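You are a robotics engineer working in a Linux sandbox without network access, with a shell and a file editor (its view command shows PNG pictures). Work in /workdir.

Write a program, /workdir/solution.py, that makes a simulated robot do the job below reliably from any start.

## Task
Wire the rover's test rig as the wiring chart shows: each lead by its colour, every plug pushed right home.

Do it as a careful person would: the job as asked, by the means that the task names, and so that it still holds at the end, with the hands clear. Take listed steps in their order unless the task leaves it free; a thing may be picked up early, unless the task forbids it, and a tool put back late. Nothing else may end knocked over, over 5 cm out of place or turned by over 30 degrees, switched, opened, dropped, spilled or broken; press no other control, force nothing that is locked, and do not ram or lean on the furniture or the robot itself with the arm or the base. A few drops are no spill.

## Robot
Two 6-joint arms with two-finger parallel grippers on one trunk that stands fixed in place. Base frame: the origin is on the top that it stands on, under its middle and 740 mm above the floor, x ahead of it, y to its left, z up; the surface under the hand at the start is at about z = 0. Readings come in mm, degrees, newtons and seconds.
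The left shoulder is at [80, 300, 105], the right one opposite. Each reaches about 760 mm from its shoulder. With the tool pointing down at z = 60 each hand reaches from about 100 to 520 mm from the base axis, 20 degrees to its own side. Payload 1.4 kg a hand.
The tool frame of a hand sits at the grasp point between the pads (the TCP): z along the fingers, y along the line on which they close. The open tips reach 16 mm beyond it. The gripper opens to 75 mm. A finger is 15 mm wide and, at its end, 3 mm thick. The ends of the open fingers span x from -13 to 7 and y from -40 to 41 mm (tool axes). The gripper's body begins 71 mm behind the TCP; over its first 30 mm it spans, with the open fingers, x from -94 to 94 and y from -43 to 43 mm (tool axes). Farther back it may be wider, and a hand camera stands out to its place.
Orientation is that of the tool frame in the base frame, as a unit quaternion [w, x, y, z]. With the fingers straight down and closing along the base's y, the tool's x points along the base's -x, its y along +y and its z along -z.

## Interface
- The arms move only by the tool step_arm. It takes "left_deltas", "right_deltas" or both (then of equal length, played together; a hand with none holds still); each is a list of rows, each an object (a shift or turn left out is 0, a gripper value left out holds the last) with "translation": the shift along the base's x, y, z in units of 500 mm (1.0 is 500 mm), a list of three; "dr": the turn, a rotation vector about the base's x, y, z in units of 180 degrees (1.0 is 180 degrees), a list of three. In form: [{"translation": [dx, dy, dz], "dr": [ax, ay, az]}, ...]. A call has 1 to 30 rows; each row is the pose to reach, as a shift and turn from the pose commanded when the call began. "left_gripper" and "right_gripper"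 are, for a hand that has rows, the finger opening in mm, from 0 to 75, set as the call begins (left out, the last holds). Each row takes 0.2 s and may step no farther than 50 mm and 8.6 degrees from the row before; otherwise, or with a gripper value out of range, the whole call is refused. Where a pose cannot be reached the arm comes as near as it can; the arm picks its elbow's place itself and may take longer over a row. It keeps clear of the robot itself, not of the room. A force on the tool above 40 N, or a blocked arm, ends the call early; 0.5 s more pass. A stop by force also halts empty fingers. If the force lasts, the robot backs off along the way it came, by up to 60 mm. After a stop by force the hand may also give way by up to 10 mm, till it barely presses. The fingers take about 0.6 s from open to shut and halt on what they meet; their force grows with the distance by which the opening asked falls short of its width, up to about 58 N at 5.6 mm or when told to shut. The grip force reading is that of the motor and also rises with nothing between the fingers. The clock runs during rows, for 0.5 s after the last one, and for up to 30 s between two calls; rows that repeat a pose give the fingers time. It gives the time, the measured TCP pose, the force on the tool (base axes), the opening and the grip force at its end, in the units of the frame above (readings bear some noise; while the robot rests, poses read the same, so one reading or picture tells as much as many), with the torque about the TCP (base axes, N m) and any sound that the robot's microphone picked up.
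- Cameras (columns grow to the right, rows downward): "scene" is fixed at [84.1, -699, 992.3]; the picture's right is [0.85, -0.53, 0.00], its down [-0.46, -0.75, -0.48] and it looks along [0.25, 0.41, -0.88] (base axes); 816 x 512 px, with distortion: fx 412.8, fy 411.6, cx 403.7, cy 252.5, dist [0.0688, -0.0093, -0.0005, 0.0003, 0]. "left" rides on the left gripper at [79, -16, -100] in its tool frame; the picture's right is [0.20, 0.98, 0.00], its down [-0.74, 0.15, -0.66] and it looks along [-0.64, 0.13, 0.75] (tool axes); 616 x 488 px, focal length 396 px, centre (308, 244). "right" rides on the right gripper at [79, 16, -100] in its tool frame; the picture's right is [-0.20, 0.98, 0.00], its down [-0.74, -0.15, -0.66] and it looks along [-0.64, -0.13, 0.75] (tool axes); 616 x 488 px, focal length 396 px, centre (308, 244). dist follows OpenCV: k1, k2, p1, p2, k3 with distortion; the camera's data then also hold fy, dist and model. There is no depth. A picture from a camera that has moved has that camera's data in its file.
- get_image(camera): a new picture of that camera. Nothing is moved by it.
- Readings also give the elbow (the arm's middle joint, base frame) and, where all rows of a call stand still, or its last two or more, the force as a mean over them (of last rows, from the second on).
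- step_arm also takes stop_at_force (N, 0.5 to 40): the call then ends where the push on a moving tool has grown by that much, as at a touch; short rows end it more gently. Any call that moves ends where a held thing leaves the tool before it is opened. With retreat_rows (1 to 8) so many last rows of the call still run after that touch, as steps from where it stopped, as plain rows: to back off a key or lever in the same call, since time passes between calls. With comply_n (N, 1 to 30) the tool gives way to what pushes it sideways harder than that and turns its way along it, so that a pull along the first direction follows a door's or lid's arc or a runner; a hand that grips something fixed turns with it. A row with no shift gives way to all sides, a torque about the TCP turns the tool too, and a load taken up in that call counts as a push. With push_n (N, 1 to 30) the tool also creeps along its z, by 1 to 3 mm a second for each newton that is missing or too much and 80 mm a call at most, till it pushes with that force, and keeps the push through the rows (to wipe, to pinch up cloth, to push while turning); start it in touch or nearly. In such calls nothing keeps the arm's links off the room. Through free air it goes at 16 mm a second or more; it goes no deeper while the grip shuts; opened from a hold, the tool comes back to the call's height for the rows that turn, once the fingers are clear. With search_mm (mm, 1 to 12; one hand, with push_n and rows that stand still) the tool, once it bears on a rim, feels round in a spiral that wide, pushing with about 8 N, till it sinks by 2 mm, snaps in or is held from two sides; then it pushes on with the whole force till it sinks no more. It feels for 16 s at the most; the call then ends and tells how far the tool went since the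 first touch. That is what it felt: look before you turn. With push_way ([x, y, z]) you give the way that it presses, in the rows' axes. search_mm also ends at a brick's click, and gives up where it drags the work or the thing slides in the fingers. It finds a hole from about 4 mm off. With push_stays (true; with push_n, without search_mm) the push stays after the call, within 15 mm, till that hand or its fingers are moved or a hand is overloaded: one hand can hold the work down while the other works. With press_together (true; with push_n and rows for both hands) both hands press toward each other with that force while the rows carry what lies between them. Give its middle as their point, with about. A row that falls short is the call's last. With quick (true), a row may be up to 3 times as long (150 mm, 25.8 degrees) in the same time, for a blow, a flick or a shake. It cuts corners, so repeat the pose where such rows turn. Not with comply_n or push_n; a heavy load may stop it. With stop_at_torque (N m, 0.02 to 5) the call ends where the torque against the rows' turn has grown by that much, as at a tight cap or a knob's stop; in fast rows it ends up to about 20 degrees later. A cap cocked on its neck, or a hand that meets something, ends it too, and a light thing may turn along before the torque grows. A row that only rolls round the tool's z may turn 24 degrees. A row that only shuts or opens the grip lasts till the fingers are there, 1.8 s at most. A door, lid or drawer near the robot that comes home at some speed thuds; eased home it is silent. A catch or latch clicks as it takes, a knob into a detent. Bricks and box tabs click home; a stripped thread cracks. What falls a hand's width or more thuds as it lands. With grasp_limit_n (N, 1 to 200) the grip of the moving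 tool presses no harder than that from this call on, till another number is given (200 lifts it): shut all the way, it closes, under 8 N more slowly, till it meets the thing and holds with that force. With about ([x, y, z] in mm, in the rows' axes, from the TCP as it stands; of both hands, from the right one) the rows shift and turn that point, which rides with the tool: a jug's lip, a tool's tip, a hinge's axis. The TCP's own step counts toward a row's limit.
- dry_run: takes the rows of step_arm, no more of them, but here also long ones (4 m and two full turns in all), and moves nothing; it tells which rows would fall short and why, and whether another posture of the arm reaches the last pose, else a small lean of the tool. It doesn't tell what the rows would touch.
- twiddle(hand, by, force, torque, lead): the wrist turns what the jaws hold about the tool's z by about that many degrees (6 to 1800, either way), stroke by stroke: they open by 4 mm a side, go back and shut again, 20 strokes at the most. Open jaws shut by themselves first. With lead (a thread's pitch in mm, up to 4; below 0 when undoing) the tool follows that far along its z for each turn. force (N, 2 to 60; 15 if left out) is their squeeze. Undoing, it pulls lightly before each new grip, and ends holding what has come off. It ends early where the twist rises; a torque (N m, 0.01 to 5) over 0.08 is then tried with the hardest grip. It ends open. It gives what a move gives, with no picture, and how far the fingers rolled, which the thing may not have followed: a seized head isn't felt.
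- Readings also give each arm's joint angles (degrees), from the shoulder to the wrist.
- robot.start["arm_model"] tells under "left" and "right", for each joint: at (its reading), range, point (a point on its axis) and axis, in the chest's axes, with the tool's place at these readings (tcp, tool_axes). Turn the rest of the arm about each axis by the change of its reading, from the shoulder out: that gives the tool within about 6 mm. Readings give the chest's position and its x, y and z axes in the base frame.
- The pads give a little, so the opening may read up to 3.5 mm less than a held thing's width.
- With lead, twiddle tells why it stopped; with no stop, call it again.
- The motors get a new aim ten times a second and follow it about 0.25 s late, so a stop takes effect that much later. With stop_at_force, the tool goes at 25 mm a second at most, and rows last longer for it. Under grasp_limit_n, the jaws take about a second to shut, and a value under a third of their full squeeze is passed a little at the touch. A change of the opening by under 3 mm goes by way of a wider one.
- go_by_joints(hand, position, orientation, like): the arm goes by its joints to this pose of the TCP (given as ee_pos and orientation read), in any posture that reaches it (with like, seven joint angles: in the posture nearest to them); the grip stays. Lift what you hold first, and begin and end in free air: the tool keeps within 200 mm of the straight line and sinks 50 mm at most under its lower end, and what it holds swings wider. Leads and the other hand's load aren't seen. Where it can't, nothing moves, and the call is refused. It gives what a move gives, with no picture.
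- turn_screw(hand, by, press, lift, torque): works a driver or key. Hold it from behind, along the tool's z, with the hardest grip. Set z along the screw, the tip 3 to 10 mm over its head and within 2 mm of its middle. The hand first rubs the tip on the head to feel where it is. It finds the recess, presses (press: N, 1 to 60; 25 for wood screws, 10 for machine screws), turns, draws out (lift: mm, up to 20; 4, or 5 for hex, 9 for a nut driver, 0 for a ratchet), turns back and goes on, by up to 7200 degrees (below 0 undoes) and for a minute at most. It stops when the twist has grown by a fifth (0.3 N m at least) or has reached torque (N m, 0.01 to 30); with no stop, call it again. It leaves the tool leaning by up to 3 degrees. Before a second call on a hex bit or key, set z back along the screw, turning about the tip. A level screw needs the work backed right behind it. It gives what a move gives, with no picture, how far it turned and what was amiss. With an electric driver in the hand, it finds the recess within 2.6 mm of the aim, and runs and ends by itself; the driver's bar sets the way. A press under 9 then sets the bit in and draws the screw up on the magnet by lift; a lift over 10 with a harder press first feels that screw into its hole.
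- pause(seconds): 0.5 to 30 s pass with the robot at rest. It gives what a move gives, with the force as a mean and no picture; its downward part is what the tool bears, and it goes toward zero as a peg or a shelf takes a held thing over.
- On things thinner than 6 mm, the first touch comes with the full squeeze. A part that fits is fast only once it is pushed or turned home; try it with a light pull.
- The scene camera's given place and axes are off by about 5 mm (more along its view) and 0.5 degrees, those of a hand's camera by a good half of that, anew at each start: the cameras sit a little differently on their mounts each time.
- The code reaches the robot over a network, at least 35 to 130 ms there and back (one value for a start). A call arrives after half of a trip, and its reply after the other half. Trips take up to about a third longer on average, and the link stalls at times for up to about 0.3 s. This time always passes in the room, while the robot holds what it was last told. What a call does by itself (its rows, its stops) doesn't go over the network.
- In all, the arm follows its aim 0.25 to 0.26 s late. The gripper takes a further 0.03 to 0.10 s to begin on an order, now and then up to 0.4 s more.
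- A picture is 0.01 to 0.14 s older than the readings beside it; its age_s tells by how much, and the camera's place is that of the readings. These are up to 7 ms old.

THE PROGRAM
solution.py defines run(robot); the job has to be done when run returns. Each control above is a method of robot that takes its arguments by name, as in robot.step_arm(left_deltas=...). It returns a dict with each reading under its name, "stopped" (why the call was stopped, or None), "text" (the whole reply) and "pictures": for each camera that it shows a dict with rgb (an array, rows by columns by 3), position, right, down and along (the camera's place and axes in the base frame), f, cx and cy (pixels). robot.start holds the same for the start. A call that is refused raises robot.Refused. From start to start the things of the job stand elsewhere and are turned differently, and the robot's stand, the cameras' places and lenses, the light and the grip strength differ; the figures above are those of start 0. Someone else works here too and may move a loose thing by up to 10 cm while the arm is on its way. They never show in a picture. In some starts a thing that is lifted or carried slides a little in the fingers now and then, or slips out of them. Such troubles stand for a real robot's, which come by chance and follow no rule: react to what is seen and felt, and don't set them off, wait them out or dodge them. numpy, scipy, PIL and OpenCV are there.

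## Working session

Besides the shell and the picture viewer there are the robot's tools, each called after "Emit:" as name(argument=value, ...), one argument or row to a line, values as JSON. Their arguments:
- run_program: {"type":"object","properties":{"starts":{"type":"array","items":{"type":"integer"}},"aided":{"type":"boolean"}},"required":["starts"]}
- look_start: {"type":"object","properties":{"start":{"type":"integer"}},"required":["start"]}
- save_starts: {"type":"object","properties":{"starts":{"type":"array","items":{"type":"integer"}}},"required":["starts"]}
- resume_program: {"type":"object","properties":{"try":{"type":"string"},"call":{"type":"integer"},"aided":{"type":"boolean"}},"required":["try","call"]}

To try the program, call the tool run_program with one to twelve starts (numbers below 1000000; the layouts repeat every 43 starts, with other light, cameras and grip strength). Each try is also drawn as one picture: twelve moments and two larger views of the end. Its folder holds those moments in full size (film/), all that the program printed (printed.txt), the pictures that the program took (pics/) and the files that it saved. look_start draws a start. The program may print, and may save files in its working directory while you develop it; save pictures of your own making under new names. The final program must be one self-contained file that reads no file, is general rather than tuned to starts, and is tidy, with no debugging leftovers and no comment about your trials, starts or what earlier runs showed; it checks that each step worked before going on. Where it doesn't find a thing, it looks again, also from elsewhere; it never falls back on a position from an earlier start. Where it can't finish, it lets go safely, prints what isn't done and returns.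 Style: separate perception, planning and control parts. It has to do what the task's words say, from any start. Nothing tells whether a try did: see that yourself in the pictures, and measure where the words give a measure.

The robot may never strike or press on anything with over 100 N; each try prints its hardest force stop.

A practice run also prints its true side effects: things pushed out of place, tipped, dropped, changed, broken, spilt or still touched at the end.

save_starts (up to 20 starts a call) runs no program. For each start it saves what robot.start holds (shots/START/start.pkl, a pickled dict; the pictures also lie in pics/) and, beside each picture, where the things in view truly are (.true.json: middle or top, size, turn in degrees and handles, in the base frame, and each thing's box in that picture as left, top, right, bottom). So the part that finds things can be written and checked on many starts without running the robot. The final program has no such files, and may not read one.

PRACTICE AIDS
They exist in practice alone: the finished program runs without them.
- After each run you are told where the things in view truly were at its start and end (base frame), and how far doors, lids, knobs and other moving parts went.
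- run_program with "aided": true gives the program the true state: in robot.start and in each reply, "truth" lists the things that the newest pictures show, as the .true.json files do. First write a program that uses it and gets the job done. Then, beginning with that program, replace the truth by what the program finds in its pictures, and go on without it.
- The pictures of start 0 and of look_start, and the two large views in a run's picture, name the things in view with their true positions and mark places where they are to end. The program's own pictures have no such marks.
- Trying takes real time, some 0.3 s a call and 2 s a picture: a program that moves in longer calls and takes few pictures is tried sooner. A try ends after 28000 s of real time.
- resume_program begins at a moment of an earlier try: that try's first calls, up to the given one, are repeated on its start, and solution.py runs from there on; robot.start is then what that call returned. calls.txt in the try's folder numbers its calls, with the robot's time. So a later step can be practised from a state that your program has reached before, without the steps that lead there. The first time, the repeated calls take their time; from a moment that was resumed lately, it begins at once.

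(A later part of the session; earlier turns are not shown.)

```bash
cd /workdir && cat src/50* src/52*
```

```text
# ======================================================================================
# Planning: the room
# ======================================================================================

LEAD_LENGTH = 292                 # from one plug's grip spot to the other's
ARCH_TOP, TOWING_TOP = 170, 105   # over seated leads, an empty hand and one that tows stay this high
ROOM_LEFT, ROOM_BACK = 600, 725   # the side wall from the rig's middle, the back wall from the robot
TABLE_FRONT = -30
POSTS = [(ORIGIN, 62, 80), (ORIGIN, 30, 900)] + [(FOOT[side], 66, 125) for side in SIDES]
GRIP_OPENING, SOCKET_OPENING = 28, 21     # round a plug on the table, and round one on the rig
BOX_FRONT = 54
RIG_BOXES = ([((-PLATE_HALF, PLATE_FRONT, 0), (PLATE_HALF, PLATE_BACK, PLATE_TOP)),
              ((-HUB_HALF, HUB_FRONT, 0), (HUB_HALF, HUB_BACK, TOP))]
             + [((u - 23, BOX_FRONT, 0), (u + 23, 150, 43)) for u in SOCKETS[5:, 0]])
FINGER_BALLS = np.array([[2, 1, 13, 3], [-5, 1, 13, 3], [-4, 2, 0, 7], [-18, 2, -3, 8], [-4, 4, -18, 10],
                         [-32, 3, -15, 9], [-46, 4, -27, 11], [-8, 9, -42, 15], [-60, 5, -40, 13]], float)
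PARKED_ARM = np.array([[(-100, -100, 0), (100, 100, 450)], [(0, -85, 230), (350, 85, 450)]], float)
HAND_BALLS = np.array([[x, y, -76, 24] for x in (-74, -42, -10) for y in (-22, 22)] + [[-44, 0, -120, 48]], float)


def box_distances(points, boxes):
    """Each point's distance from the nearest of some boxes, below zero inside."""
    low, high = np.array(boxes, float).transpose(1, 0, 2)
    beyond = np.maximum(low - points[:, None], points[:, None] - high)
    return (np.linalg.norm(np.maximum(beyond, 0), axis=2) + np.minimum(beyond.max(axis=2), 0)).min(axis=1)


def line_distances(points, start, end):
    shares = np.clip((points - start) @ (end - start) / norm(end - start) ** 2, 0, 1)
    return np.linalg.norm(points - start - np.outer(shares, end - start), axis=1)


def post_distances(points, foot, radius, height):
    out, over = np.linalg.norm(points[:, :2] - foot[:2], axis=1) - radius, points[:, 2] - height
    return np.hypot(np.maximum(out, 0), np.maximum(over, 0)) + np.minimum(np.maximum(out, over), 0)


class Room:
    """What stands on the table, as far as it is known."""

    def __init__(self, calibration):
        self.calibration = calibration
        self.chart = None
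        self.seated = {}
        self.plugs = {colour: [] for colour in COLOURS}
        self.troubles = {colour: [] for colour in COLOURS}

    @property
    def rig(self):
        return self.calibration.rig

    @property
    def likely_chart(self):
        """The chart stands behind the rig and faces the robot."""
        x, y, _ = self.rig.at(vec(0, (PLATE_FRONT + PLATE_BACK) / 2, 0))
        return chart_pose(x + 185, y, -90)

    def anchor(self, colour):
        """The socket that holds this lead, or None."""
        return next((socket for socket, held in self.seated.items() if held == colour), None)

    @property
    def side_wall(self):
        """How far left there is surely room: the wall stands clear of the rig, and of every lead."""
        return max([self.rig.p[1] + ROOM_LEFT] + [end.middle[1] + 65 for ends in self.plugs.values() for end in ends])

    def is_open(self, spots):
        """Whether each spot is on the open table, where a loose plug can lie."""
        spots = np.reshape(spots, (-1, 3)) * vec(1, 1, 0)
        gaps = [box_distances(self.rig.local(spots), RIG_BOXES), self._chart_distances(spots) - 10,
                self._post_distances(spots), spots[:, 0] - TABLE_FRONT, ROOM_BACK - spots[:, 0],
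                self.rig.p[1] + ROOM_LEFT + 60 - spots[:, 1]]
        return np.min(gaps, axis=0) > 10

    def in_sight(self, eye, spot):
        points = np.linspace(eye, spot + 5 * UP, 50)
        return np.min([self._chart_distances(points), self._rig_distances(points, 1), self._post_distances(points)]) > 0

    def distances(self, points):
        """How far points are from the rig with its seated plugs, the chart, the walls and the robot's posts."""
        return np.min([self._rig_distances(points), self._chart_distances(points) - 12, self._post_distances(points),
                       self.side_wall - points[:, 1], ROOM_BACK - points[:, 0]], axis=0)

    def gaps(self, side, q, towing=False, opening=GRIP_OPENING):
        """The gap round an arm, and how far it is over the leads on the table and on the rig."""
        fingers = FINGER_BALLS + vec(0, BODY_RADIUS if towing else opening / 2, 0, 0)
        hand = np.vstack([fingers, fingers * vec(1, -1, 1, 1), HAND_BALLS, vec(86, 17 * MIRROR[side], -108, 26)])
        (shoulder, elbow, knuckle, wrist), tool = skeleton(side, q)
        true_tool = self.calibration.tool(side, q)
        middles = np.vstack([true_tool.at(hand[:, :3]), elbow, (elbow + knuckle) / 2, knuckle, wrist])
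        radii = np.r_[hand[:, 3], 55, 35, 50, 45]
        other_arm = PARKED_ARM + FOOT[side] * vec(1, -1, 1)
        over_table = middles[:, 2] - radii
        gap = min((np.minimum(self.distances(middles), box_distances(middles, other_arm)) - radii).min(),
                  (line_distances(tool.at(hand[:, :3]), shoulder, elbow) - hand[:, 3]).min() - 35,
                  (over_table + np.where(radii < 20, 20, 0)).min())
        headroom = over_table.min() - 15
        if towing:
            plug = true_tool.at(GRIP_POINT[None])
            headroom = min(headroom, min(self.distances(plug)[0], plug[0, 2] - 5) - 34)
        if self.seated:
            ends = SOCKETS[list(self.seated)]
            arches = [(ends.min(axis=0) - 15, np.r_[ends.max(axis=0)[:2] + 15, TOWING_TOP if towing else ARCH_TOP])]
            headroom = min(headroom, (box_distances(self.rig.local(middles), arches) - radii).min())
        return float(gap), float(headroom)

    def crowding(self, colour, spot):
        """How far a spot is from the other loose leads."""
        points = [np.linspace(ends[0].tip, ends[-1].tip if len(ends) > 1 else ends[0].point(200), 60)
                  for other, ends in self.plugs.items() if other != colour and ends]
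        return np.linalg.norm(np.vstack(points)[:, :2] - spot[:2], axis=1).min() if points else np.inf

    def note_trouble(self, plug):
        self.troubles[plug.colour].append(plug.middle)

    def trouble(self, plug, within=30):
        """How often a plug of this colour could not be taken at about this spot."""
        return sum(norm(spot - plug.middle) < within for spot in self.troubles[plug.colour])

    def _rig_distances(self, points, first_box=0):
        plugs = [(SOCKETS[i] - 7, SOCKETS[i] + vec(7, 7, 38)) for i in self.seated]
        return box_distances(self.rig.local(points), RIG_BOXES[first_box:] + plugs)

    @staticmethod
    def _post_distances(points):
        return np.min([post_distances(points, *post) for post in POSTS], axis=0)

    def _chart_distances(self, points):
        if self.chart is None:
            return box_distances(self.likely_chart.local(points), [((-300, -25, -99), (300, 200, CHART_HEIGHT))])
        return box_distances(self.chart.local(points), [((-CHART_HALF, 0, -99), (CHART_HALF, 170, CHART_HEIGHT))])


# ======================================================================================
# Planning: poses and ways
# ======================================================================================
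# A plug is picked up at a slant well below zero, and swivelled in the grip till the camera
# sees its pin and a hand that is tilted a little holds it upright.

WORK_SLANTS, PICK_SLANTS = (-4, 42), (-70, -61)      # the latter: the least, and the best
STRAIGHTEST = 45                  # at a straighter elbow, the joints' friction reads as a great force
TETHER, TAUT = 190, 235           # how far from its socket a lead's free end lies, and how far it can be taken
PIVOT = vec(3, 0, 10.5)           # where a swivelled plug's axis passes between the pads
SWIVEL_RADIUS, LAST_LEAN = 26, 20


@dataclass
class Grasp:
    side: str
    tilt: float
    pin_away: bool
    for_work: bool = True
    cost: float = 0.

    def pose(self, plug):
        return Pose.placing(GRIP_POINT, plug.middle, hand_axes(plug.yaw + (0 if self.pin_away else 180), self.tilt))

    def slant(self, plug):
        return self.tilt + (plug.dip - 90 if self.pin_away else 90 - plug.dip)


@dataclass
class Swivel:
    """The hand's way round a pin that bears on the foot of an upright face of the rig.

    The hand first goes ahead till the plug is nearly upright, and then tilts about the plug.
    """
    corner: np.ndarray
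    yaw: float
    slant: float
    last_tilt: float

    def poses(self):
        first_lean = np.clip(-10 - self.slant, LAST_LEAN + 5, 50)
        first_tilt = self.slant + first_lean
        stages = ([(lean, first_tilt) for lean in np.arange(first_lean, LAST_LEAN + 3, -8)]
                  + [(LAST_LEAN, tilt) for tilt in np.linspace(first_tilt, self.last_tilt, 7)])
        tip = self.corner - level(self.yaw) * PIN_RADIUS + UP * 5.5
        return [Pose.placing(PIVOT, tip - SWIVEL_RADIUS * plug_axis(self.yaw, 90 - lean), hand_axes(self.yaw, tilt))
                for lean, tilt in stages]


@dataclass
class Layout:
    """How a lead is laid out: the socket that is filled first, and where the other end is to lie."""
    socket: int
    free_end: Plug


class Planner:
    """Chooses poses and ways that the arms can take. A little chance makes a second try differ from the first."""

    def __init__(self, room):
        self.room, self.calibration = room, room.calibration
        self.chance = np.random.default_rng(0)

    def joints(self, side, pose, gap=2., in_passing=False, opening=GRIP_OPENING):
        """The joint readings for a pose that the arm can take with this gap round it, else None."""
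        q = self.calibration.joints(side, pose)
        if q is None or min((q - JOINT_MIN).min(), (JOINT_MAX - q).min()) < 3.5 or q[2] < STRAIGHTEST:
            return None
        if norm(skeleton(side, q)[0][3, :2] - FOOT[side][:2]) < 45:
            return None
        room, headroom = self.room.gaps(side, q, opening=opening)
        return q if room >= gap and (headroom >= 0 or not in_passing) else None

    def can(self, side, *poses, **room):
        return all(self.joints(side, pose, **room) is not None for pose in poses)

    def cheapest(self, options, allowed, dither=0.3):
        """The cheapest of some (cost, option) pairs that is allowed, or None."""
        ranked = sorted(options, key=lambda option: option[0] + dither * self.chance.random())
        return next((option for _, option in ranked if allowed(option)), None)

    @staticmethod
    def aloft(q):
        """The joints of the arm drawn up and in, facing the way it does."""
        return vec(q[0], -2, 72, 80, 90, q[5])

    @staticmethod
    def hoisted(q):
        """The joints of the arm held so high that a lead hangs clear of everything."""
        return vec(q[0], -4, 52, 50, 90, 0)

    def route(self, side, start, goal, towed=None):
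        """Joint waypoints up from the start, across, and down to the goal; low for a hand that tows a lead."""
        detours = [] if towed else [[]]
        for height in (60, 90, 120, 150) if towed else (70, 120, 170, 210):
            up, down = (self.raised(side, q, height) for q in (start, goal))
            detours += [[up, down], [up, (up + down) / 2 + vec(0, 12, -16, 4, 0, 0), down]]
        if not towed:
            detours += [[up, *map(self.aloft, ends), down] for ends in ([goal], [start], [start, goal])]
        best, least = None, np.inf
        for detour in detours:
            risk = self._risk(side, [start, *detour, goal], towed)
            if risk < 0.9 * least - 30:
                best, least = detour, risk
            if least < 30:
                break
        return [*best, goal]

    def _risk(self, side, way, towed):
        """How much room a way lacks, summed over its length."""
        points = np.vstack([np.linspace(a, b, 3 + int(np.abs(b - a).max() / 3)) for a, b in zip(way, way[1:])])
        spots = np.array([forward(side, q).p for q in points])
        gap, headroom = np.array([self.room.gaps(side, q, towed is not None) for q in points]).T
        lack = 30 * np.maximum(-gap, 0) + 2 * np.maximum(8 - gap, 0) + np.maximum(-headroom, 0)
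        anchor = self.room.anchor(towed)
        if anchor is not None:
            lack += np.maximum(np.linalg.norm(spots - self.room.rig.at(SOCKETS[anchor] + 10 * UP), axis=1) - TAUT, 0)
        steps = np.linalg.norm(np.diff(spots, axis=0), axis=1) + np.abs(np.diff(points, axis=0)).max(axis=1)
        return (lack[1:] + lack[:-1]) @ steps / 2

    def raised(self, side, q, height):
        """The joints of the tool raised to a height, or as near it as the arm allows, tilting it if need be."""
        pose = self.calibration.tool(side, q)
        tries = (self.joints(side, Pose(pose.p + UP * rise, pose.R @ rot_y(tilt)), gap)
                 for gap in (0, -20) for rise in np.arange(height - pose.p[2], 0, -25) for tilt in (0, -8, 8, -16, 16))
        return next((higher for higher in tries if higher is not None), q)

    def hanging(self, side, end):
        """The joints at which a held lead hangs just beyond where its other end is to lie, or None."""
        beyond = end.point(-70) * vec(1, 1, 0)
        spots = [beyond + unit(FOOT[side] - beyond) * nearer for nearer in (0, 35, 70, 105)]
        tries = (self.joints(side, Pose(spot + 335 * UP, hand_axes(heading(spot - FOOT[side]), tilt)), 10)
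                 for spot in spots if self.room.is_open(spot) for tilt in (50, 62, 38, 75, 25))
        return next((q for q in tries if q is not None), None)

    def viewpoint(self, side, mount, spot, distance, facing=None, best_tilt=0):
        """A pose whose camera sees a spot beyond the fingertips, from about this far."""
        sight = mount.R @ unit(vec(0, -0.3, 1))
        ahead = heading(spot - FOOT[side]) if facing is None else facing
        options = [(abs(np.log(far)) * 5 + abs(tilt - best_tilt) / 14 + abs(turn) / (70 if facing is None else 25),
                    Pose.placing(mount.p + sight * distance * far, spot, hand_axes(ahead + turn, tilt)))
                   for far in (0.8, 1, 1.2, 1.5) for tilt in (-10, 0, 10, 20, 30, 42, 54)
                   for turn in (0, -25, 25, -50, 50, -80, 80, -120, 120, 180)]
        return self.cheapest(options, lambda pose: (
            pose.p[2] > 50 and self.joints(side, pose, 12, True) is not None
            and self.room.in_sight(pose.at(mount.p), spot)))

    def grasp(self, side, plug, for_work, ways=(True, False)):
        """The best way for an arm to pick a plug up, or None. For work, its pin must point away from the camera."""
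        best_tilt = PICK_SLANTS[1] + 90 - plug.dip
        options = []
        for pin_away, tilt in product((True,) if for_work else ways, (-18, -9, 0, 7, 14, 22, 28, 34)):
            grasp = Grasp(side, tilt, pin_away, for_work)
            grasp.cost = abs(tilt - (best_tilt if for_work else 5)) / (10 if for_work else 30)
            if not for_work or grasp.slant(plug) > PICK_SLANTS[0]:
                options.append((grasp.cost, grasp))

        def allowed(grasp):
            pose = grasp.pose(plug)
            return self.can(side, *[pose.shifted(UP * rise) for rise in (0, 50)])
        return self.cheapest(options, allowed)

    def regrasp(self, grasp, plug):
        """The same kind of grasp, for a plug that is now known better."""
        return self.grasp(grasp.side, plug, grasp.for_work, (grasp.pin_away,))

    def swivel(self, side, slant, spot, socket):
        """Where a plug that is held at this slant is best swivelled: near a spot, and not far from a socket."""
        rig = self.room.rig
        faces = [(vec(u, HUB_FRONT, PLATE_TOP + 3), 90) for u in range(-72, 73, 18)]
        for way in (-1, 1):
            faces += [(vec(way * u, PLATE_FRONT, 0), 90) for u in (120, 135, 150)]
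            faces += [(vec(way * u, BOX_FRONT, PLATE_TOP + 3), 90) for u in (128, 140)]
            faces += [(vec(way * PLATE_HALF, v, 0), 90 + 90 * way) for v in (-20, 10)]
        options = []
        for (corner, facing), turn, tilt in product(faces, (0, -15, 15, -28, 28), (34, 38, 29)):
            swivel = Swivel(rig.at(corner), heading(rig.R[:, 0]) + facing + turn, slant, tilt)
            stretch = max(0, norm(corner - SOCKETS[socket]) - 110)
            cost = norm(swivel.corner - spot) / 120 + stretch / 25 + (turn / 16) ** 2 + abs(34 - tilt) / 8
            options.append((cost, swivel))

        def allowed(swivel):
            poses = swivel.poses()
            return self.can(side, poses[0].shifted(UP * 40), poses[0], poses[-4], poses[-1],
                            poses[-1].shifted(UP * 25), opening=SOCKET_OPENING)
        return self.cheapest(options, allowed)

    def layout(self, side, colour, sockets):
        """The layout that leaves a lead's second plug easy to pick up, else any that can be made, else None."""
        def possible(layout):
            return self.hanging(side, layout.free_end) is not None

        def handy(layout):
            end = layout.free_end
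            if not possible(layout) or not self._graspable(side, end):
                return False
            swivel = self.swivel(side, PICK_SLANTS[1], end.middle, layout.socket)
            back = unit((end.middle - swivel.corner) * vec(1, 1, 0)) if swivel else ORIGIN
            return swivel is not None and (norm(end.middle - swivel.corner) < TAUT or self._graspable(
                side, Plug(colour, swivel.corner * vec(1, 1, 0) + back * TAUT + UP * BODY_RADIUS, back)))
        options = self._layouts(colour, sockets)
        return self.cheapest(options, handy, 0.6) or self.cheapest(options, possible, 2)

    def _layouts(self, colour, sockets):
        """The layouts with their costs. Beside the rig there is more room than before it."""
        rig, room = self.room.rig, self.room
        seated = rig.at(SOCKETS[[socket for socket in room.seated if socket not in sockets]] * vec(1, 1, 0))
        options = []
        for socket, yaw in product(sockets, range(0, 360, 10)):
            anchor = rig.at(SOCKETS[socket] * vec(1, 1, 0))
            end = Plug(colour, anchor + level(yaw) * TETHER + UP * BODY_RADIUS, level(yaw))
            gap = room.distances(end.point([-40, 0, 50])).min()
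            crossed = (line_distances(seated, anchor, end.middle) < 30).sum()
            u, v, _ = rig.local(end.middle)
            cost = (max(0, 60 - gap) / 15 + max(0, 40 - room.crowding(colour, end.middle)) / 25 + crossed
                    + np.clip((PLATE_HALF + 60 - abs(u)) / 20, 0, 3.5) + abs(v - 40) / 100 + 2 * room.trouble(end, 70))
            options += [(cost, Layout(socket, end))] if gap > 10 else []
        return options

    def rearrangement(self, worker, end, socket):
        """For a seated lead whose free end the worker cannot take: how to pick that up, and where to lay it."""
        grasps = [self.grasp(side, end, False, (pin_away,)) for side, pin_away in product(SIDES, (True, False))]
        options = []
        for (cost, layout), grasp, turn in product(self._layouts(end.colour, [socket]), filter(None, grasps),
                                                   (0, -25, 25, -50, 50)):
            laid = Plug(end.colour, layout.free_end.middle, level(layout.free_end.yaw + turn))
            cost += grasp.cost + norm(laid.middle - end.middle) / 60 + abs(turn) / 30 + (grasp.side != worker)
            options += [(cost, (grasp, laid))] if 30 < norm(laid.middle - end.middle) < 1.5 * TETHER else []
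        return self.cheapest(options, lambda option: self._can_lay(*option) and self._graspable(worker, option[1]))

    def _can_lay(self, grasp, laid):
        pose = grasp.pose(laid)
        return self.can(grasp.side, pose, pose.shifted(UP * 50)) and self.room.distances(laid.tip[None])[0] > 25

    def _graspable(self, side, plug):
        """Whether a plug can be taken for work, also if it comes to lie a little otherwise."""
        return all(self.grasp(side, Plug(plug.colour, plug.middle + plug.axis * shift, level(plug.yaw + turn)), True)
                   for shift, turn in ((-20, -18), (-20, 18), (25, -18), (25, 18)))

    def upright(self, side, mount, held, socket):
        """Tool axes that hold a plug upright over a socket, with room to spare and the rig's marks in sight."""
        rig = self.room.rig
        hole = rig.at(SOCKETS[socket])
        options = []
        for turn, lean in product(range(-75, 76, 15), (0, -3, 3)):
            axes = hand_axes(heading(rig.R[:, 1]) + turn, slant_of(held) + lean)
            camera = Pose.placing(held.tip, hole, axes) @ mount
            seen = camera.local(rig.at(MARKS))
            in_sight = (np.abs(seen[:, :2] / seen[:, 2:] + vec(0, 0.2)) < vec(0.68, 0.36)).all(axis=1).sum()
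            twist = abs(wrap(heading(rig.R[:, 1]) + turn - heading(hole - FOOT[side])))
            cramp = max(0, 125 - norm((camera.p - FOOT[side])[:2]))
            options.append((abs(turn) / 40 + twist / 60 + abs(lean) + max(0, 8 - in_sight) / 4 + cramp / 8, axes))
        for gap in (2, -3, -8):
            axes = self.cheapest(options, lambda axes: self.can(
                side, *[Pose.placing(held.tip, hole + UP * rise, axes) for rise in (-PIN_LENGTH, 5, 30)],
                gap=gap, opening=SOCKET_OPENING))
            if axes is not None:
                return axes
        return None

    def relay(self, worker, ends):
        """For a lead that the worker cannot take: which end to move, how, and where to lay it."""
        rig = self.room.rig
        options = []
        for side, end in product(SIDES, ends):
            grasp = self.grasp(side, end, False)
            if grasp is None:
                continue
            other = next((e for e in ends if e is not end), None)
            tail = other.middle if other else end.point(GRIP_SPOT + LEAD_LENGTH)
            wing = np.sign(rig.local(end.middle)[0])
            for u, v, yaw in product(range(230, 500, 45), range(-190, 260, 45), range(0, 360, 20)):
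                laid = Plug(end.colour, rig.at(vec(wing * u, v, BODY_RADIUS)), level(yaw))
                back = tail - laid.middle
                dragged = Plug(end.colour, laid.middle + unit(back) * min(norm(back), LEAD_LENGTH), unit(back))
                cost = (grasp.cost + norm(laid.middle - end.middle) / 150 + abs(wrap(yaw - heading(-back))) / 30
                        + max(0, LEAD_LENGTH - 20 - norm(back)) / 40 + (u - 230) / 300
                        + max(0, 20 - self.room.crowding(end.colour, end.middle)) / 8 + 2 * self.room.trouble(end))
                options.append((cost, (end, grasp, laid, dragged if norm(back) > LEAD_LENGTH + 40 else None)))

        def handy(plug):
            further = Plug(plug.colour, plug.middle + 25 * unit(plug.middle - FOOT[worker]) * vec(1, 1, 0), plug.axis)
            turned = [Plug(plug.colour, plug.middle, level(plug.yaw + turn)) for turn in (-20, 20)]
            return (self.room.crowding(plug.colour, plug.middle) > 35 and not self.room.trouble(plug) and all(
                self.can(worker, Grasp(worker, 28, True).pose(p).shifted(UP * 30)) for p in [further] + turned))

        def possible(option):
            return self._can_lay(*option[1:3])

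        def helpful(option):
            return possible(option) and any(plug is not None and handy(plug) for plug in option[2:])

        halfway = [(norm(option[2].middle - FOOT[worker]) / 100 + cost / 3, option) for cost, option in options]
        return self.cheapest(options, helpful) or self.cheapest(halfway, possible, 2)
```

```bash
cd /workdir && cat src/60* src/70*
```

```text
# ======================================================================================
# Control: the arms
# ======================================================================================

class Setback(Exception):
    """A step that did not work out; the job looks again and tries anew."""


class GiveUp(Exception):
    """Something without which the job cannot go on."""


class Link:
    """The robot, with its latest readings and the sounds heard so far."""

    def __init__(self, robot):
        self.robot = robot
        self.reply = robot.start
        self.sounds = []

    def call(self, control, **arguments):
        try:
            reply = getattr(self.robot, control)(**arguments)
        except self.robot.Refused as refusal:
            raise Setback(f"a call was refused: {refusal}") from refusal
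        self.sounds += [line for line in reply.get("text", "").splitlines() if "heard" in line]
        if control != "get_image":
            self.reply = reply
        return reply

    def count(self, sound):
        return sum(line.count(sound) for line in self.sounds)


class Arm:
    """Moves one arm through true poses, leading each joint by the lag that its friction causes."""

    LAG = vec(0.4, 0.9, 0.95, 1.0, 0.9, 0.75)
    ROW_SHIFT, ROW_TURN, ROWS = 40, 7.5, 30

    def __init__(self, link, side, calibration):
        self.link, self.side, self.calibration = link, side, calibration
        start = link.robot.start
        self.given_mount = tool_reading(start, side).inverse() @ camera_reading(start["pictures"][side])
        self.mount = self.given_mount
        self.command = None
        self.yield_here()

    @property
    def joints(self):
        return inverse(self.side, tool_reading(self.link.reply, self.side))

    @property
    def pose(self):
        return self.calibration.tool(self.side, self.joints)

    @property
    def opening(self):
        return self.link.reply[self.side + "_gripper_width"]

    @property
    def squeeze(self):
        return self.link.reply[self.side + "_finger_force"]

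    def joints_for(self, pose):
        q = self.calibration.joints(self.side, pose)
        if q is None:
            raise Setback("a pose is out of reach")
        return q

    def look(self):
        picture = self.link.call("get_image", camera=self.side)["pictures"][self.side]
        joints = inverse(self.side, camera_reading(picture) @ self.given_mount.inverse())
        view = View(picture, self.side, joints, self.mount, self.opening)
        view.tool = self.calibration.tool(self.side, joints)
        return view

    def yield_here(self):
        """Make the pose that the arm is in the commanded one."""
        reply, self.command = self.link.reply, self.joints
        self.link.call("go_by_joints", hand=self.side, position=list(reply[self.side + "_ee_pos"]),
                       orientation=list(reply[self.side + "_orientation"]))

    def play(self, commands, opening=None, **options):
        """Send joint commands, a row for each at the least."""
        rows = []
        commands = [np.clip(command, JOINT_MIN + 1, JOINT_MAX - 1) for command in commands]
        for start, end in zip([self.command] + commands, commands):
            rows += self._rows_between(start, end)
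        for first in range(0, len(rows), self.ROWS):
            batch = rows[first:first + self.ROWS]
            arguments = {self.side + "_deltas": self._deltas(batch), **options}
            if opening is not None:
                arguments[self.side + "_gripper"] = opening
            reply = self.link.call("step_arm", **arguments)
            self.command = batch[-1]
            if reply["stopped"] or "out of reach" in reply["text"]:
                self.yield_here()
                raise Setback(f"the {self.side} arm was stopped: {reply['stopped'] or 'out of reach'}")

    def rest(self, rows=2, opening=None, **options):
        self.play([self.command] * rows, opening, **options)

    def follow(self, targets, load=0., **options):
        """Go through joint readings, with a `load` added to the commands."""
        q = self.joints
        lead = np.clip(self.command - q, -self.LAG, self.LAG)
        commands = []
        for target in targets:
            moved = np.abs(target - q) > 0.08
            lead = np.where(moved, self.LAG * np.sign(target - q), lead)
            q = np.where(moved, target, q)
            commands.append(target + lead + load)
        self.play(commands + commands[-1:] * 2, **options)

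    def line(self, goal, about=ORIGIN, step=25, **options):
        """Go straight, by `step` a row."""
        start = self.pose
        count = 1 + int(max(norm(goal.at(about) - start.at(about)) / step, norm(turn_of(goal.R @ start.R.T)) / 6))
        self.follow([self.joints_for(start.towards(goal, (i + 1) / count, about)) for i in range(count)], **options)

    def settle(self, goal, about=ORIGIN, within=1.2):
        """Take out what the last move fell short by."""
        target = self.joints_for(goal)
        for _ in range(3):
            if norm(self.pose.at(about) - goal.at(about)) < within:
                return
            miss = target - self.joints
            taut = (self.command - self.joints) * np.sign(miss) > 0.5 * self.LAG
            command = np.where(taut, self.command + miss, target + 0.8 * self.LAG * np.sign(miss))
            self.play([np.where(np.abs(miss) < 0.1, self.command, command)] * 2)

    def loading(self, point, force):
        """The command beyond the joints' readings that presses a point of the tool on with this force."""
        torque = np.degrees(jacobian(self.side, self.joints, point)).T @ force / 1000
        return np.degrees(torque / STIFFNESS)

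    def press(self, point, way, axes):
        """Push a point of the tool along a way, harder and harder, till the caller has had enough.

        After each step, this yields its force and how far the point went in it.
        """
        start, gone = self.pose.at(point), 0.
        for force in (3, 7, 11, 15, 19):
            goal = Pose.placing(point, start + way * (gone + 2.5), axes)
            self.follow([self.joints_for(goal)], load=self.loading(point, way * force))
            before, gone = gone, (self.pose.at(point) - start) @ way
            yield force, gone - before

    def relax(self):
        self.play([self.joints] * 2)

    def open(self, opening):
        self.rest(3, opening, grasp_limit_n=200)

    def grip_firmly(self):
        self.rest(4, 0, grasp_limit_n=200)

    def grip_lightly(self):
        """Ease a firm grip, so that a plug can swivel between the pads."""
        for _ in range(4):
            self.rest(3, grasp_limit_n=1)
            if self.squeeze < 7.5:
                return
            self.grip_firmly()
        raise Setback("the grip would not ease")

    @property
    def holds_plug(self):
        return 9 < self.opening < 12.8

    def _rows_between(self, start, end):
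        count = 1
        while True:
            joints = [start + (end - start) * i / count for i in range(count + 1)]
            poses = [forward(self.side, q) for q in joints]
            worst = max(max(norm(b.p - a.p) / self.ROW_SHIFT, norm(turn_of(b.R @ a.R.T)) / self.ROW_TURN)
                        for a, b in zip(poses, poses[1:]))
            if worst <= 1:
                return joints[1:]
            count = int(count * worst) + 1

    def _deltas(self, rows):
        start = forward(self.side, self.command)
        return [{"translation": list((pose.p - start.p) / 500), "dr": list(turn_of(pose.R @ start.R.T) / 180)}
                for pose in (forward(self.side, q) for q in rows)]


# ======================================================================================
# Control: looking about
# ======================================================================================

class Scout:
    """Moves the hand cameras about, and keeps the room and the calibration up to date with what they see."""

    def __init__(self, arms, room, planner):
        self.arms, self.room, self.planner = arms, room, planner
        self.calibration = room.calibration
        self.marks = RigMarks()
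        self.worker = None

    def travel(self, arm, pose, opening=None):
        """Take an empty hand to a pose, with the other arm out of its way."""
        for other in self.arms.values():
            if other is not arm:
                self.park(other)
        arm.follow(self.planner.route(arm.side, arm.joints, arm.joints_for(pose)), opening=opening)

    def visit(self, arm, pose):
        """Take a wide open hand to a pose for a picture; tell whether it got there."""
        try:
            self.travel(arm, pose, 75)
        except Setback:
            return False
        return True

    def park(self, arm):
        goal = self.planner.aloft(np.zeros(6))
        if np.abs(arm.joints - goal).max() > 4:
            arm.follow(self.planner.route(arm.side, arm.joints, goal))

    def look(self, arm):
        view = arm.look()
        self.register(view)
        return view

    def register(self, view):
        """Correct a view's pose by the rig's marks in it, also if the rig has been moved; tell whether it worked."""
        expected = (view.sample(view.clear, self.room.rig.at(MARKS[None])) > 0.9).sum()
        for reach, least in ((8, 3), (35, 5), (130, 6), (8, 1)):
            if expected >= (3 if reach < 20 else 10) and self._take_marks(view, reach, least):
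                return reach < 20 or self._take_marks(view, 8, 3)
        return False

    def _take_marks(self, view, reach, least):
        marks, pixels = self.marks.find(view, self.room.rig, reach)
        taken = len(marks) >= least and (self.calibration.update(view, marks, pixels) or (
            len(marks) >= 6 and self.calibration.update(view, marks, pixels, rig_moved=True)))
        view.tool = self.calibration.tool(view.side, view.joints)
        return taken

    def measure_cameras(self):
        """Find each camera's place on its hand, from a picture that shows the fingertips against the table."""
        for arm in self.arms.values():
            arm.open(75)
            mount = measure_mount(arm.look())
            for turn, reach in ((0, 170), (-35, 170), (35, 170), (60, 200), (20, 260)):
                if mount is not None:
                    break
                facing = MIRROR[arm.side] * turn
                self.visit(arm, Pose(FOOT[arm.side] + level(facing) * reach + UP * 135, hand_axes(facing, 0)))
                mount = measure_mount(arm.look())
            arm.mount = mount or arm.mount

    def find_rig(self):
        """Look over the table between the arms till the sockets show."""
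        for (turn, reach, tilt), side in product(((25, 215, 8), (5, 260, 10), (50, 250, 10), (25, 150, 0),
                                                  (30, 320, 15), (-20, 230, 8)), reversed(SIDES)):
            arm, facing = self.arms[side], MIRROR[side] * turn
            self.calibration.guess_rig(Pose(FOOT[side] + level(facing) * (reach + 15), rot_z(-90)))
            self.visit(arm, Pose(FOOT[side] + level(facing) * reach + UP * (140 + tilt), hand_axes(facing, tilt)))
            view = arm.look()
            if self._take_marks(view, 150, 7) and self._take_marks(view, 8, 6):
                self.marks.learn(view, self.room.rig)
                self.worker = min(self.arms.values(), key=lambda a: norm(FOOT[a.side] - self.room.rig.p))
                return
        raise GiveUp("the rig was not found")

    def rig_views(self, stations, tilt=0):
        """The worker's registered pictures of the rig; a station is a spot on it, a distance and a turn."""
        worker = self.worker
        for u, v, distance, turn in stations:
            rig = self.room.rig
            pose = self.planner.viewpoint(worker.side, worker.mount, rig.at(vec(u, v, TOP + 5)), distance,
                                          heading(rig.R[:, 1]) + turn, tilt)
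            if pose is not None and self.visit(worker, pose):
                view = worker.look()
                if self.register(view):
                    yield view

    def calibrate(self):
        for view in self.rig_views(((0, 20, 220, 0), (-75, 45, 175, 25), (75, 45, 175, -25), (0, 30, 170, -50),
                                    (0, 30, 170, 50))):
            self.marks.learn(view, self.room.rig)

    def find_rig_again(self):
        next(self.rig_views(((0, 30, 250, 0), (-40, 30, 290, 30), (40, 30, 290, -30), (0, 30, 340, 0)), 10), None)

    def seated_gaps(self):
        """How far each seated plug stands proud of its socket; None for one that is not made out."""
        gaps = {socket: [] for socket in self.room.seated}
        for view in self.rig_views(((-70, 30, 200, 15), (-30, 50, 200, -25), (0, 20, 200, 0), (30, 50, 200, 25),
                                    (70, 30, 200, -15)), 20):
            for socket, colour in self.room.seated.items():
                gap = standing_gap(view, colour, self.room.rig.at(SOCKETS[socket]))
                gaps[socket] += [] if gap is None else [gap]
        return {socket: float(np.median(seen)) if seen else None for socket, seen in gaps.items()}

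    def calibrate_helper(self):
        helper = next(arm for arm in self.arms.values() if arm is not self.worker)
        for u, distance in ((50, 220), (20, 290)):
            spot = self.room.rig.at(vec(u * MIRROR[helper.side], 35, TOP + 5))
            pose = self.planner.viewpoint(helper.side, helper.mount, spot, distance)
            if pose is not None and self.visit(helper, pose):
                self.look(helper)

    def read_chart(self):
        """Look at the chart from one place after another till the colour of each of its dots has been seen twice."""
        arm, votes = self.worker, np.zeros((len(CHART_DOTS), len(COLOURS)))
        for distance, turn in product((380, 440, 320), (0, -15, 15, -30, 30)):
            chart = self.room.chart or self.room.likely_chart
            pose = self.planner.viewpoint(arm.side, arm.mount, chart.at(vec(0, -45, 150)), distance,
                                          heading(chart.R[:, 1]) + turn, 50)
            if pose is None or not self.visit(arm, pose):
                continue
            view = self.look(arm)
            chart = find_chart(view, self.room.likely_chart)
            seen = dot_votes(view, chart)
            if seen is not None:
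                self.room.chart, votes = chart, votes + seen
            if wiring_of(votes, 2):
                break
        wiring = wiring_of(votes, 1)
        if wiring is None:
            raise GiveUp("the chart could not be read")
        return wiring

    def sight_plugs(self, view, colour):
        """Note the loose plugs of a colour that a picture shows, and forget those that it should show and does not."""
        tethered = self.room.anchor(colour) is not None
        found = [plug for plug in find_plugs(view, colour, self.room.is_open, tethered)
                 if self.room.in_sight(view.camera.p, plug.middle) and self.room.trouble(plug) < 3]
        kept = [plug for plug in self.room.plugs[colour]
                if all(norm(plug.middle - new.middle) > 45 for new in found)
                and not (shows(view, plug) and norm(plug.middle - view.camera.p) < 300)]
        self.room.plugs[colour] = sorted(found + kept, key=lambda plug: -plug.score)[:1 if tethered else 2]
        return found

    def search(self, colours, spots, distance=290):
        """Look at one spot after another till each colour is found; a lead is followed from one end to the other."""
        seen = np.full((1, 3), np.inf)
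        while True:
            known = [self.room.plugs[colour] for colour in colours]
            far_ends = [ends[0].point(GRIP_SPOT + LEAD_LENGTH) for ends in known
                        if len(ends) == 1 and self.room.anchor(ends[0].colour) is None]
            spot = next((spot for spot in far_ends + ([] if all(known) else spots) if spot[0] > 20
                         and self.room.is_open(spot) and np.linalg.norm((seen - spot)[:, :2], axis=1).min() > 25), None)
            if spot is None:
                return
            seen = np.vstack([seen, spot])
            view = self.view_of(spot, distance)
            if view is not None:
                seen = np.vstack([seen, self._covered(view)])
                for colour in colours:
                    self.sight_plugs(view, colour)

    def view_of(self, spot, distance):
        """A picture of a spot by the handier arm; None if neither gets one."""
        for arm in sorted(self.arms.values(), key=lambda a: norm(FOOT[a.side] - spot) - 120 * (a is self.worker)):
            pose = self.planner.viewpoint(arm.side, arm.mount, spot, distance)
            if pose is not None and self.visit(arm, pose):
                return self.look(arm)
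        return None

    @staticmethod
    def _covered(view):
        """Spots on the table that a picture shows well, with room round them."""
        spots = grid(np.arange(0, ROOM_BACK, 30), np.arange(-900, 901, 30), BODY_RADIUS).reshape(-1, 3)
        around = spots[:, None] + np.array([level(yaw) * 62 for yaw in range(0, 360, 45)])
        near = np.linalg.norm(spots - view.camera.p, axis=1) < 410
        return spots[near & (view.sample(view.clear, around).min(axis=1) > 0.5)]

    def tether_spots(self, socket, likely):
        """Spots where the free end of a seated lead may lie, the likeliest first."""
        anchor = self.room.rig.at(SOCKETS[socket] * vec(1, 1, 0))
        spots = [anchor + level(yaw) * TETHER + UP * 15 for yaw in range(0, 360, 15)]
        return sorted(spots, key=lambda spot: norm(spot - likely))[:11]

    def table_spots(self):
        """Spots all over the table, those beside the rig first."""
        middle = self.room.rig.p[1]
        rounds = (((330, 460), (400,)), ((330, 460), (540, 260)), ((230, 560), (400, 260, 540)),
                  ((330, 460, 560, 230), (130, 660)), ((0, 120), (150, 260, 400, 540)))
        return [vec(x, middle + wing * aside, BODY_RADIUS)
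                for asides, xs in rounds for wing in (-1, 1) for aside in asides for x in xs]
```

```bash
cd /workdir && cat src/72* src/74*
```

```text
# ======================================================================================
# Control: handling plugs
# ======================================================================================

class Handler:
    """Picks plugs up, lays them down, swivels them in the grip, and pushes or pulls those in a socket."""

    def __init__(self, scout):
        self.scout, self.room, self.planner = scout, scout.room, scout.planner

    def inspect(self, arm, plug, pin_away):
        """Look closely at a plug; give it as it really lies, and the picture."""
        facing = plug.yaw + (0 if pin_away else 180)
        facing += 65 if wrap(heading(plug.middle - FOOT[arm.side]) - facing) > 0 else -65
        pose = self.planner.viewpoint(arm.side, arm.mount, plug.middle, 185, facing)
        if pose is None:
            raise Setback(f"there is no view of the {plug.colour} plug")
        self.scout.travel(arm, pose, GRIP_OPENING)
        view = self.scout.look(arm)
        near = [new for new in self.scout.sight_plugs(view, plug.colour) if norm(new.middle - plug.middle) < 60]
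        if not near:
            self.room.plugs[plug.colour] = [known for known in self.room.plugs[plug.colour] if known is not plug]
            raise Setback(f"the {plug.colour} plug is not where it was seen")
        return near[0], view

    def pick(self, arm, plug, grasp):
        """Take a plug in a firm grip; give it as it lay, and the grasp as it was made."""
        plug, first = self.inspect(arm, plug, grasp.pin_away)
        grasp = self.planner.regrasp(grasp, plug)
        if grasp is None:
            raise Setback(f"the {plug.colour} plug lies out of reach")
        self.scout.travel(arm, grasp.pose(plug).shifted(UP * 32))
        closer = fit_plug([first, self.scout.look(arm)], plug, self.room.anchor(plug.colour) is not None)
        if closer.score > 0.25 and norm(closer.middle - plug.middle) < 20:
            plug = closer
        pose = grasp.pose(plug)
        arm.line(pose.shifted(UP * 16), GRIP_POINT, 12)
        arm.settle(pose.shifted(UP * 16), GRIP_POINT)
        rise = resting_height(plug.dip) - BODY_RADIUS
        self.touch_down(arm, pose.shifted(-UP * rise))
        if rise > 4:
            arm.line(arm.pose.shifted(UP * (rise - 1.5)), GRIP_POINT, 6)
        arm.grip_firmly()
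        if not arm.holds_plug:
            raise Setback(f"the fingers did not close on the {plug.colour} plug alone")
        return plug, grasp

    @staticmethod
    def touch_down(arm, pose):
        """Lower the hand toward a pose, and past it, till the table stops it."""
        arm.line(pose.shifted(UP * 7), GRIP_POINT, 5)
        height = arm.pose.at(GRIP_POINT)[2]
        for depth in np.arange(-4, 14, 3):
            arm.follow([arm.joints_for(pose.shifted(-UP * depth))])
            before, height = height, arm.pose.at(GRIP_POINT)[2]
            if before - height < 1.2 and height - (pose.at(GRIP_POINT)[2] - depth) > 2:
                return

    def tow(self, arm, colour, pose):
        arm.follow(self.planner.route(arm.side, arm.joints, arm.joints_for(pose), colour))
        self.check_grip(arm, colour)

    @staticmethod
    def check_grip(arm, colour):
        if not arm.holds_plug:
            raise Setback(f"the {colour} plug slipped out of the fingers")

    def lift(self, arm, height):
        arm.follow([self.planner.raised(arm.side, arm.joints, height)])

    def release(self, arm):
        """Open the fingers and draw them back."""
        pose = arm.pose
        arm.open(GRIP_OPENING if self.room.is_open(pose.p) else SOCKET_OPENING)
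        arm.line(pose.shifted(UP * 12 - pose.R[:, 2] * 15), step=12)

    def let_go(self, arm):
        self.release(arm)
        self.lift(arm, arm.pose.p[2] + 45)

    def lay_down(self, arm, plug, grasp, laid):
        """Lay a plug that was just picked up somewhere else, towing its lead."""
        place = laid.middle * vec(1, 1, 0) + UP * resting_height(plug.dip)
        goal = grasp.pose(Plug(laid.colour, place, plug_axis(laid.yaw, plug.dip)))
        self.tow(arm, laid.colour, goal.shifted(UP * 20))
        arm.line(goal.shifted(UP * 2), GRIP_POINT, 6)
        self.let_go(arm)

    def lay_out(self, arm, layout):
        """Hoist the held lead and let its other end down where it is to lie; the next tow lays it down."""
        end = layout.free_end
        over = self.planner.hanging(arm.side, end)
        if over is None:
            raise Setback(f"there is no room to lay the {end.colour} lead out")
        start = self.planner.raised(arm.side, arm.joints, 170)
        arm.follow([start, self.planner.hoisted(start)])
        arm.follow([self.planner.hoisted(over), over])
        arm.rest(6)
        self.check_grip(arm, end.colour)

    def put_down(self, arm, layout):
        """Leave the held plug on the table, where the layout has the free end."""
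        end = layout.free_end
        grasp = self.planner.grasp(arm.side, end, True)
        if grasp is not None:
            self.tow(arm, end.colour, grasp.pose(end).shifted(UP * 26))
        self.let_go(arm)

    def grip_standing(self, arm, colour, socket):
        """Close the fingers on the plug in a socket; give it as they hold it."""
        held = Plug(colour, GRIP_POINT, rot_y(12) @ UP, 1)
        del self.room.seated[socket]
        axes = self.planner.upright(arm.side, arm.mount, held, socket)
        self.room.seated[socket] = colour
        if axes is None:
            raise Setback(f"socket {SOCKET_NAMES[socket]} is out of reach")

        def grip_pose(rise):
            return Pose.placing(held.point(0), self.room.rig.at(SOCKETS[socket]) + UP * rise, axes)

        self.scout.travel(arm, grip_pose(32), GRIP_OPENING)
        view = arm.look()
        if not self.scout.register(view):
            raise Setback(f"socket {SOCKET_NAMES[socket]} could not be made out")
        gap = min(standing_gap(view, colour, self.room.rig.at(SOCKETS[socket])) or 0, 4)
        for rise in (30, 14, gap):
            arm.line(grip_pose(rise), GRIP_POINT, 6)
            arm.settle(grip_pose(rise), GRIP_POINT, 1.5)
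        arm.grip_firmly()
        if arm.opening < 9:
            del self.room.seated[socket]
            raise Setback(f"the {colour} plug has left socket {SOCKET_NAMES[socket]}")
        return held

    @staticmethod
    def push_home(arm, held):
        """Push a plug down its socket till it goes no further, or plainly is not in it."""
        with suppress(Setback):
            for force, step in arm.press(held.tip, -UP, uprighted(arm.pose.R, held)):
                depth = TOP - arm.pose.at(held.tip)[2]
                if (force > 10 and depth < 4.5) or (force > 14 and depth > PIN_LENGTH - 2 and step < 0.8):
                    break
        arm.relax()

    @staticmethod
    def pull_out(arm, held):
        """Draw a plug up out of its socket; tell whether it came."""
        start = arm.pose
        for _ in arm.press(GRIP_POINT, UP, start.R):
            if arm.pose.at(held.tip)[2] > TOP - 2:
                arm.line(start.shifted(UP * max(TOP + 12 - start.at(held.tip)[2], 5)), GRIP_POINT, 6)
                return True
        arm.relax()
        return False

    def leave_home(self, arm, colour, socket):
        """Let go of a plug in its socket, and push it again while it stands proud; tell whether it ends home."""
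        for pushes in range(3):
            if pushes:
                self.push_home(arm, self.grip_standing(arm, colour, socket))
            self.release(arm)
            view = arm.look()
            gap = standing_gap(view, colour, self.room.rig.at(SOCKETS[socket])) if self.scout.register(view) else None
            home = gap is None or gap < (1.6 if pushes else 1.1)
            if home:
                break
        self.lift(arm, arm.pose.p[2] + 45)
        return home

    def push_again(self, arm, colour, socket):
        self.push_home(arm, self.grip_standing(arm, colour, socket))
        return self.leave_home(arm, colour, socket)

    def unplug(self, arm, colour, socket):
        """Pull a seated plug out; give it as the fingers hold it."""
        held = self.grip_standing(arm, colour, socket)
        if not self.pull_out(arm, held):
            raise Setback(f"the {colour} plug would not come out")
        del self.room.seated[socket]
        return held

    def swivel(self, arm, slant, layout):
        """Turn the held plug toward the camera: its pin bears on the rig while the hand circles round it."""
        colour = layout.free_end.colour
        plan = self.planner.swivel(arm.side, slant, layout.free_end.middle, layout.socket)
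        if plan is None:
            raise Setback(f"there is no room to swivel the {colour} plug")
        self.tow(arm, colour, plan.poses()[0].shifted(UP * 28 - level(plan.yaw) * 12))
        before = self.room.rig
        self.scout.look(arm)
        moved = self.room.rig @ before.inverse()
        poses, ahead = [moved @ pose for pose in plan.poses()], moved.R @ level(plan.yaw)
        arm.line(poses[0].shifted(-ahead * 9), PIVOT, 8)
        arm.settle(poses[0].shifted(-ahead * 9), PIVOT, 1.5)
        arm.grip_lightly()
        push = 0.8
        for pose in poses:
            for _ in range(5):
                arm.follow([arm.joints_for(pose)], load=arm.loading(PIVOT, ahead * push))
                behind = (pose.at(PIVOT) - arm.pose.at(PIVOT)) @ ahead
                push = np.clip(push + np.clip(0.15 * behind, -0.5, 0.5), 0.3, 3.5)
                if behind < 3:
                    break
        arm.grip_firmly()
        arm.line(arm.pose.shifted(-ahead * 6))
        self.lift(arm, 85)
        self.check_grip(arm, colour)


class Insertion:
    """Puts the held plug into a socket.

    The joints stop a little at random, but the readings tell where. So the tip is set over the hole by
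    repeated run-ups of two joints and let down by the shoulder alone. It first lands beside the hole, which
    tells how far the plug is from the camera. Each miss is measured in a picture.
    """

    TURRET, SHOULDER, WRIST = 0, 1, 3
    HOVERS, LANDINGS = 4, 6

    def __init__(self, handler, arm, colour, socket, held=None):
        self.handler, self.scout, self.planner = handler, handler.scout, handler.planner
        self.arm, self.colour, self.socket = arm, colour, socket
        self.pivot, self.doubt = held.middle if held else vec(6, 0, 10.5), 3
        self.views, self.held = [], held
        self.lags, self.rest = [arm.LAG], None

    @property
    def hole(self):
        return self.scout.room.rig.at(SOCKETS[self.socket])

    @property
    def ball(self):
        """The middle of the pin's round tip, in the tool frame."""
        return self.held.point(TIP_BALL)

    @property
    def lean(self):
        return norm(turn_of(uprighted(self.arm.pose.R, self.held) @ self.arm.pose.R.T))

    def look(self):
        """Fit the held plug to a new picture, and to the last ones unless it has slid; tell if the rig was seen."""
        view = self.arm.look()
        registered = self.scout.register(view)
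        self.held = fit_held([view], self.colour, self.pivot, self.doubt)
        if self.views:
            pooled = fit_held(self.views + [view], self.colour, self.pivot, self.doubt)
            if edge_match(view, pooled) > 0.9 * edge_match(view, self.held) or self.held.score < 0.5:
                self.held = pooled
            else:
                self.views = []
        self.views = self.views[-2:] + [view]
        return registered

    def plug_sits_well(self):
        """Whether the plug was made out, at a slant and a depth in the fingers that will do."""
        return (self.held.score > 0.4 and WORK_SLANTS[0] < slant_of(self.held) < WORK_SLANTS[1]
                and 5 < grip_spot(self.held) < 26)

    def run(self):
        for _ in range(self.HOVERS):
            self._hover(self._approach())
            if self._find_hole() and self._push():
                return
            if not self.handler.pull_out(self.arm, self.held):
                return
            self.doubt = 2
        raise Setback(f"the {self.colour} plug would not go into socket {SOCKET_NAMES[self.socket]}")

    def _upright(self):
        if not self.plug_sits_well():
            raise Setback(f"the {self.colour} plug sits badly in the fingers")
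        axes = self.planner.upright(self.arm.side, self.arm.mount, self.held, self.socket)
        if axes is None:
            raise Setback(f"socket {SOCKET_NAMES[self.socket]} is out of reach")
        return axes

    def _approach(self):
        """Bring the plug over the rig, on the camera's side of the socket; give the axes that hold it upright."""
        height = 22
        for _ in range(4):
            hole, axes = self.hole, self._upright()
            back = unit(axes[:, 0] * vec(1, 1, 0)) * (14 + height / 2)
            self.handler.tow(self.arm, self.colour, Pose.placing(self.held.tip, hole + UP * height + back, axes))
            registered = self.look()
            if registered and norm(self.hole - hole) < 10:
                return uprighted(axes, self.held)
            height = 22 if registered else 75
        raise Setback(f"socket {SOCKET_NAMES[self.socket]} could not be made out")

    def _hover(self, axes):
        """Hold the plug so that the shoulder alone will set it down upright beside the hole.

        It comes in low and level, so that it shoves other leads aside and does not get them under it.
        """
        arm, tip = self.arm, self.held.tip
        q = arm.joints_for(Pose.placing(tip, self.hole + axes[:, 1] * 6, axes))
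        q[self.SHOULDER] += 8 / jacobian(arm.side, q, tip)[2, self.SHOULDER]
        hover = arm.calibration.tool(arm.side, q)
        arm.line(hover.shifted(unit(axes[:, 0] * vec(1, 1, 0)) * 21), tip, 8)
        arm.line(hover, tip, 8)
        arm.settle(hover, tip, 2)
        self.rest = (arm.command + arm.joints) / 2

    def _find_hole(self):
        """Set the tip down till it sinks into the hole; give up if the plug comes to lean, or rests on a lead."""
        tip, pose = self.ball, self.arm.pose
        goal = self._read(tip) + self.hole + pose.R[:, 1] * 6 + UP * PIN_RADIUS - pose.at(tip)
        for landing in range(self.LANDINGS):
            aimed = self._aim(tip, goal, 0.3 if landing else 1.5)
            if self._lower(tip, goal[2] - (2.5 if landing else 9)):
                return landing > 0
            miss = self._measure_miss()
            if miss is None:
                return False
            if miss[2] > 1.3 and norm(miss[:2]) < 3:
                return True
            if self.lean > 5.5:
                return False
            goal = self._landing(aimed, tip, self._read(tip)[2]) + miss
            self._rise(tip, goal[2] + 3.5)
        return False

    def _push(self):
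        """Push the plug in; tell whether it is deep enough to stand by itself."""
        snaps = self.arm.link.count("snap")
        self.handler.push_home(self.arm, self.held)
        if self.arm.link.count("snap") > snaps:
            return True
        self.look()
        front = self.views[-1].tool.at(self.held.point(0)) - self.hole
        return self.held.score > 0.4 and front[2] < 6.5 and norm(front[:2]) < 2.5

    def _read(self, point):
        """Where the readings put a point of the tool."""
        return forward(self.arm.side, self.arm.joints).at(point)

    def _landing(self, q, tip, height):
        """Where, by the readings, the shoulder alone brings the tip down to a height."""
        spot, way = forward(self.arm.side, q).at(tip), jacobian(self.arm.side, q, tip)[:, self.SHOULDER]
        return spot + way * (height - spot[2]) / way[2]

    def _still(self):
        """A command that leaves the joints where they are, and does not follow those that a lead pulls on."""
        steering = np.isin(range(6), (self.TURRET, self.SHOULDER, self.WRIST))
        return np.where(steering, (self.arm.command + self.arm.joints) / 2, self.rest)

    def _aim(self, tip, goal, within):
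        """Run up with the turret and the wrist till the tip would land on the goal; give the joints' readings."""
        arm, steering = self.arm, [self.TURRET, self.SHOULDER, self.WRIST]
        for run_up in range(12):
            q = arm.joints
            slope = jacobian(arm.side, q, tip)[:, steering]
            turns = np.zeros(6)
            turns[steering] = np.linalg.solve(slope, goal - self._landing(q, tip, goal[2]))
            off = np.zeros(6)
            off[steering] = np.abs(turns[steering]) * np.linalg.norm(slope[:2], axis=0)
            moving = (off > within * (1 + run_up / 10)) | (run_up == 0)
            moving &= np.isin(range(6), (self.TURRET, self.WRIST))
            if not moving.any():
                break
            lag, still = np.nanmean(self.lags[-12:] + [arm.LAG], axis=0), self._still()
            back = np.minimum(turns, 0) - 0.5
            arm.play([np.where(moving, q + step, still)
                      for step in (back - lag, back - lag, back + lag, *[turns + lag] * 3)])
            self.lags.append(np.where(moving, arm.command - arm.joints, np.nan))
        return arm.joints

    def _lower(self, tip, floor):
        """Let the tip down till it bears on something; tell whether it got below the floor instead."""
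        arm, shoulder, command = self.arm, np.eye(6)[self.SHOULDER], self._still()
        command[self.SHOULDER] = arm.joints[self.SHOULDER] + arm.LAG[self.SHOULDER]
        free_lag = arm.LAG[self.SHOULDER] + 0.3
        while True:
            height = self._read(tip)[2]
            command = command + 0.45 * shoulder
            arm.play([command - 0.22 * shoulder, command])
            lag = (command - arm.joints)[self.SHOULDER]
            if self._read(tip)[2] < floor:
                return True
            if height - self._read(tip)[2] > 1.6:
                free_lag = lag
            elif lag > min(free_lag + 0.8, 2.6):
                return False

    def _measure_miss(self):
        """The way from the resting tip to the hole's mouth; None if it is not made out or not down on the rig."""
        if not self.look() or self.held.score < 0.4:
            return None
        view, mouth = self.views[-1], self.hole + UP * PIN_RADIUS
        if view.tool.at(self.ball)[2] > mouth[2] + 8:
            return None
        on_top = view.on_level(view.project(self.ball, view.mount), mouth[2])
        if norm(mouth - on_top) < 3.5:
            return mouth - view.tool.at(self.ball)
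        self.pivot, self.doubt = self.held.middle + view.tool.local(on_top) - self.ball, 0.4
        self.held = fit_held(self.views, self.colour, self.pivot, self.doubt, [slant_of(self.held)])
        return mouth - on_top

    def _rise(self, tip, height):
        """Take the load off the tip and lift it by the shoulder."""
        arm, command = self.arm, self._still()
        rate = jacobian(arm.side, arm.joints, tip)[2, self.SHOULDER]
        command[self.SHOULDER] = arm.joints[self.SHOULDER] - arm.LAG[self.SHOULDER]
        for _ in range(5):
            short = height - self._read(tip)[2]
            if short < 1:
                return
            command[self.SHOULDER] += short / rate
            arm.play([command.copy()] * 2)
```

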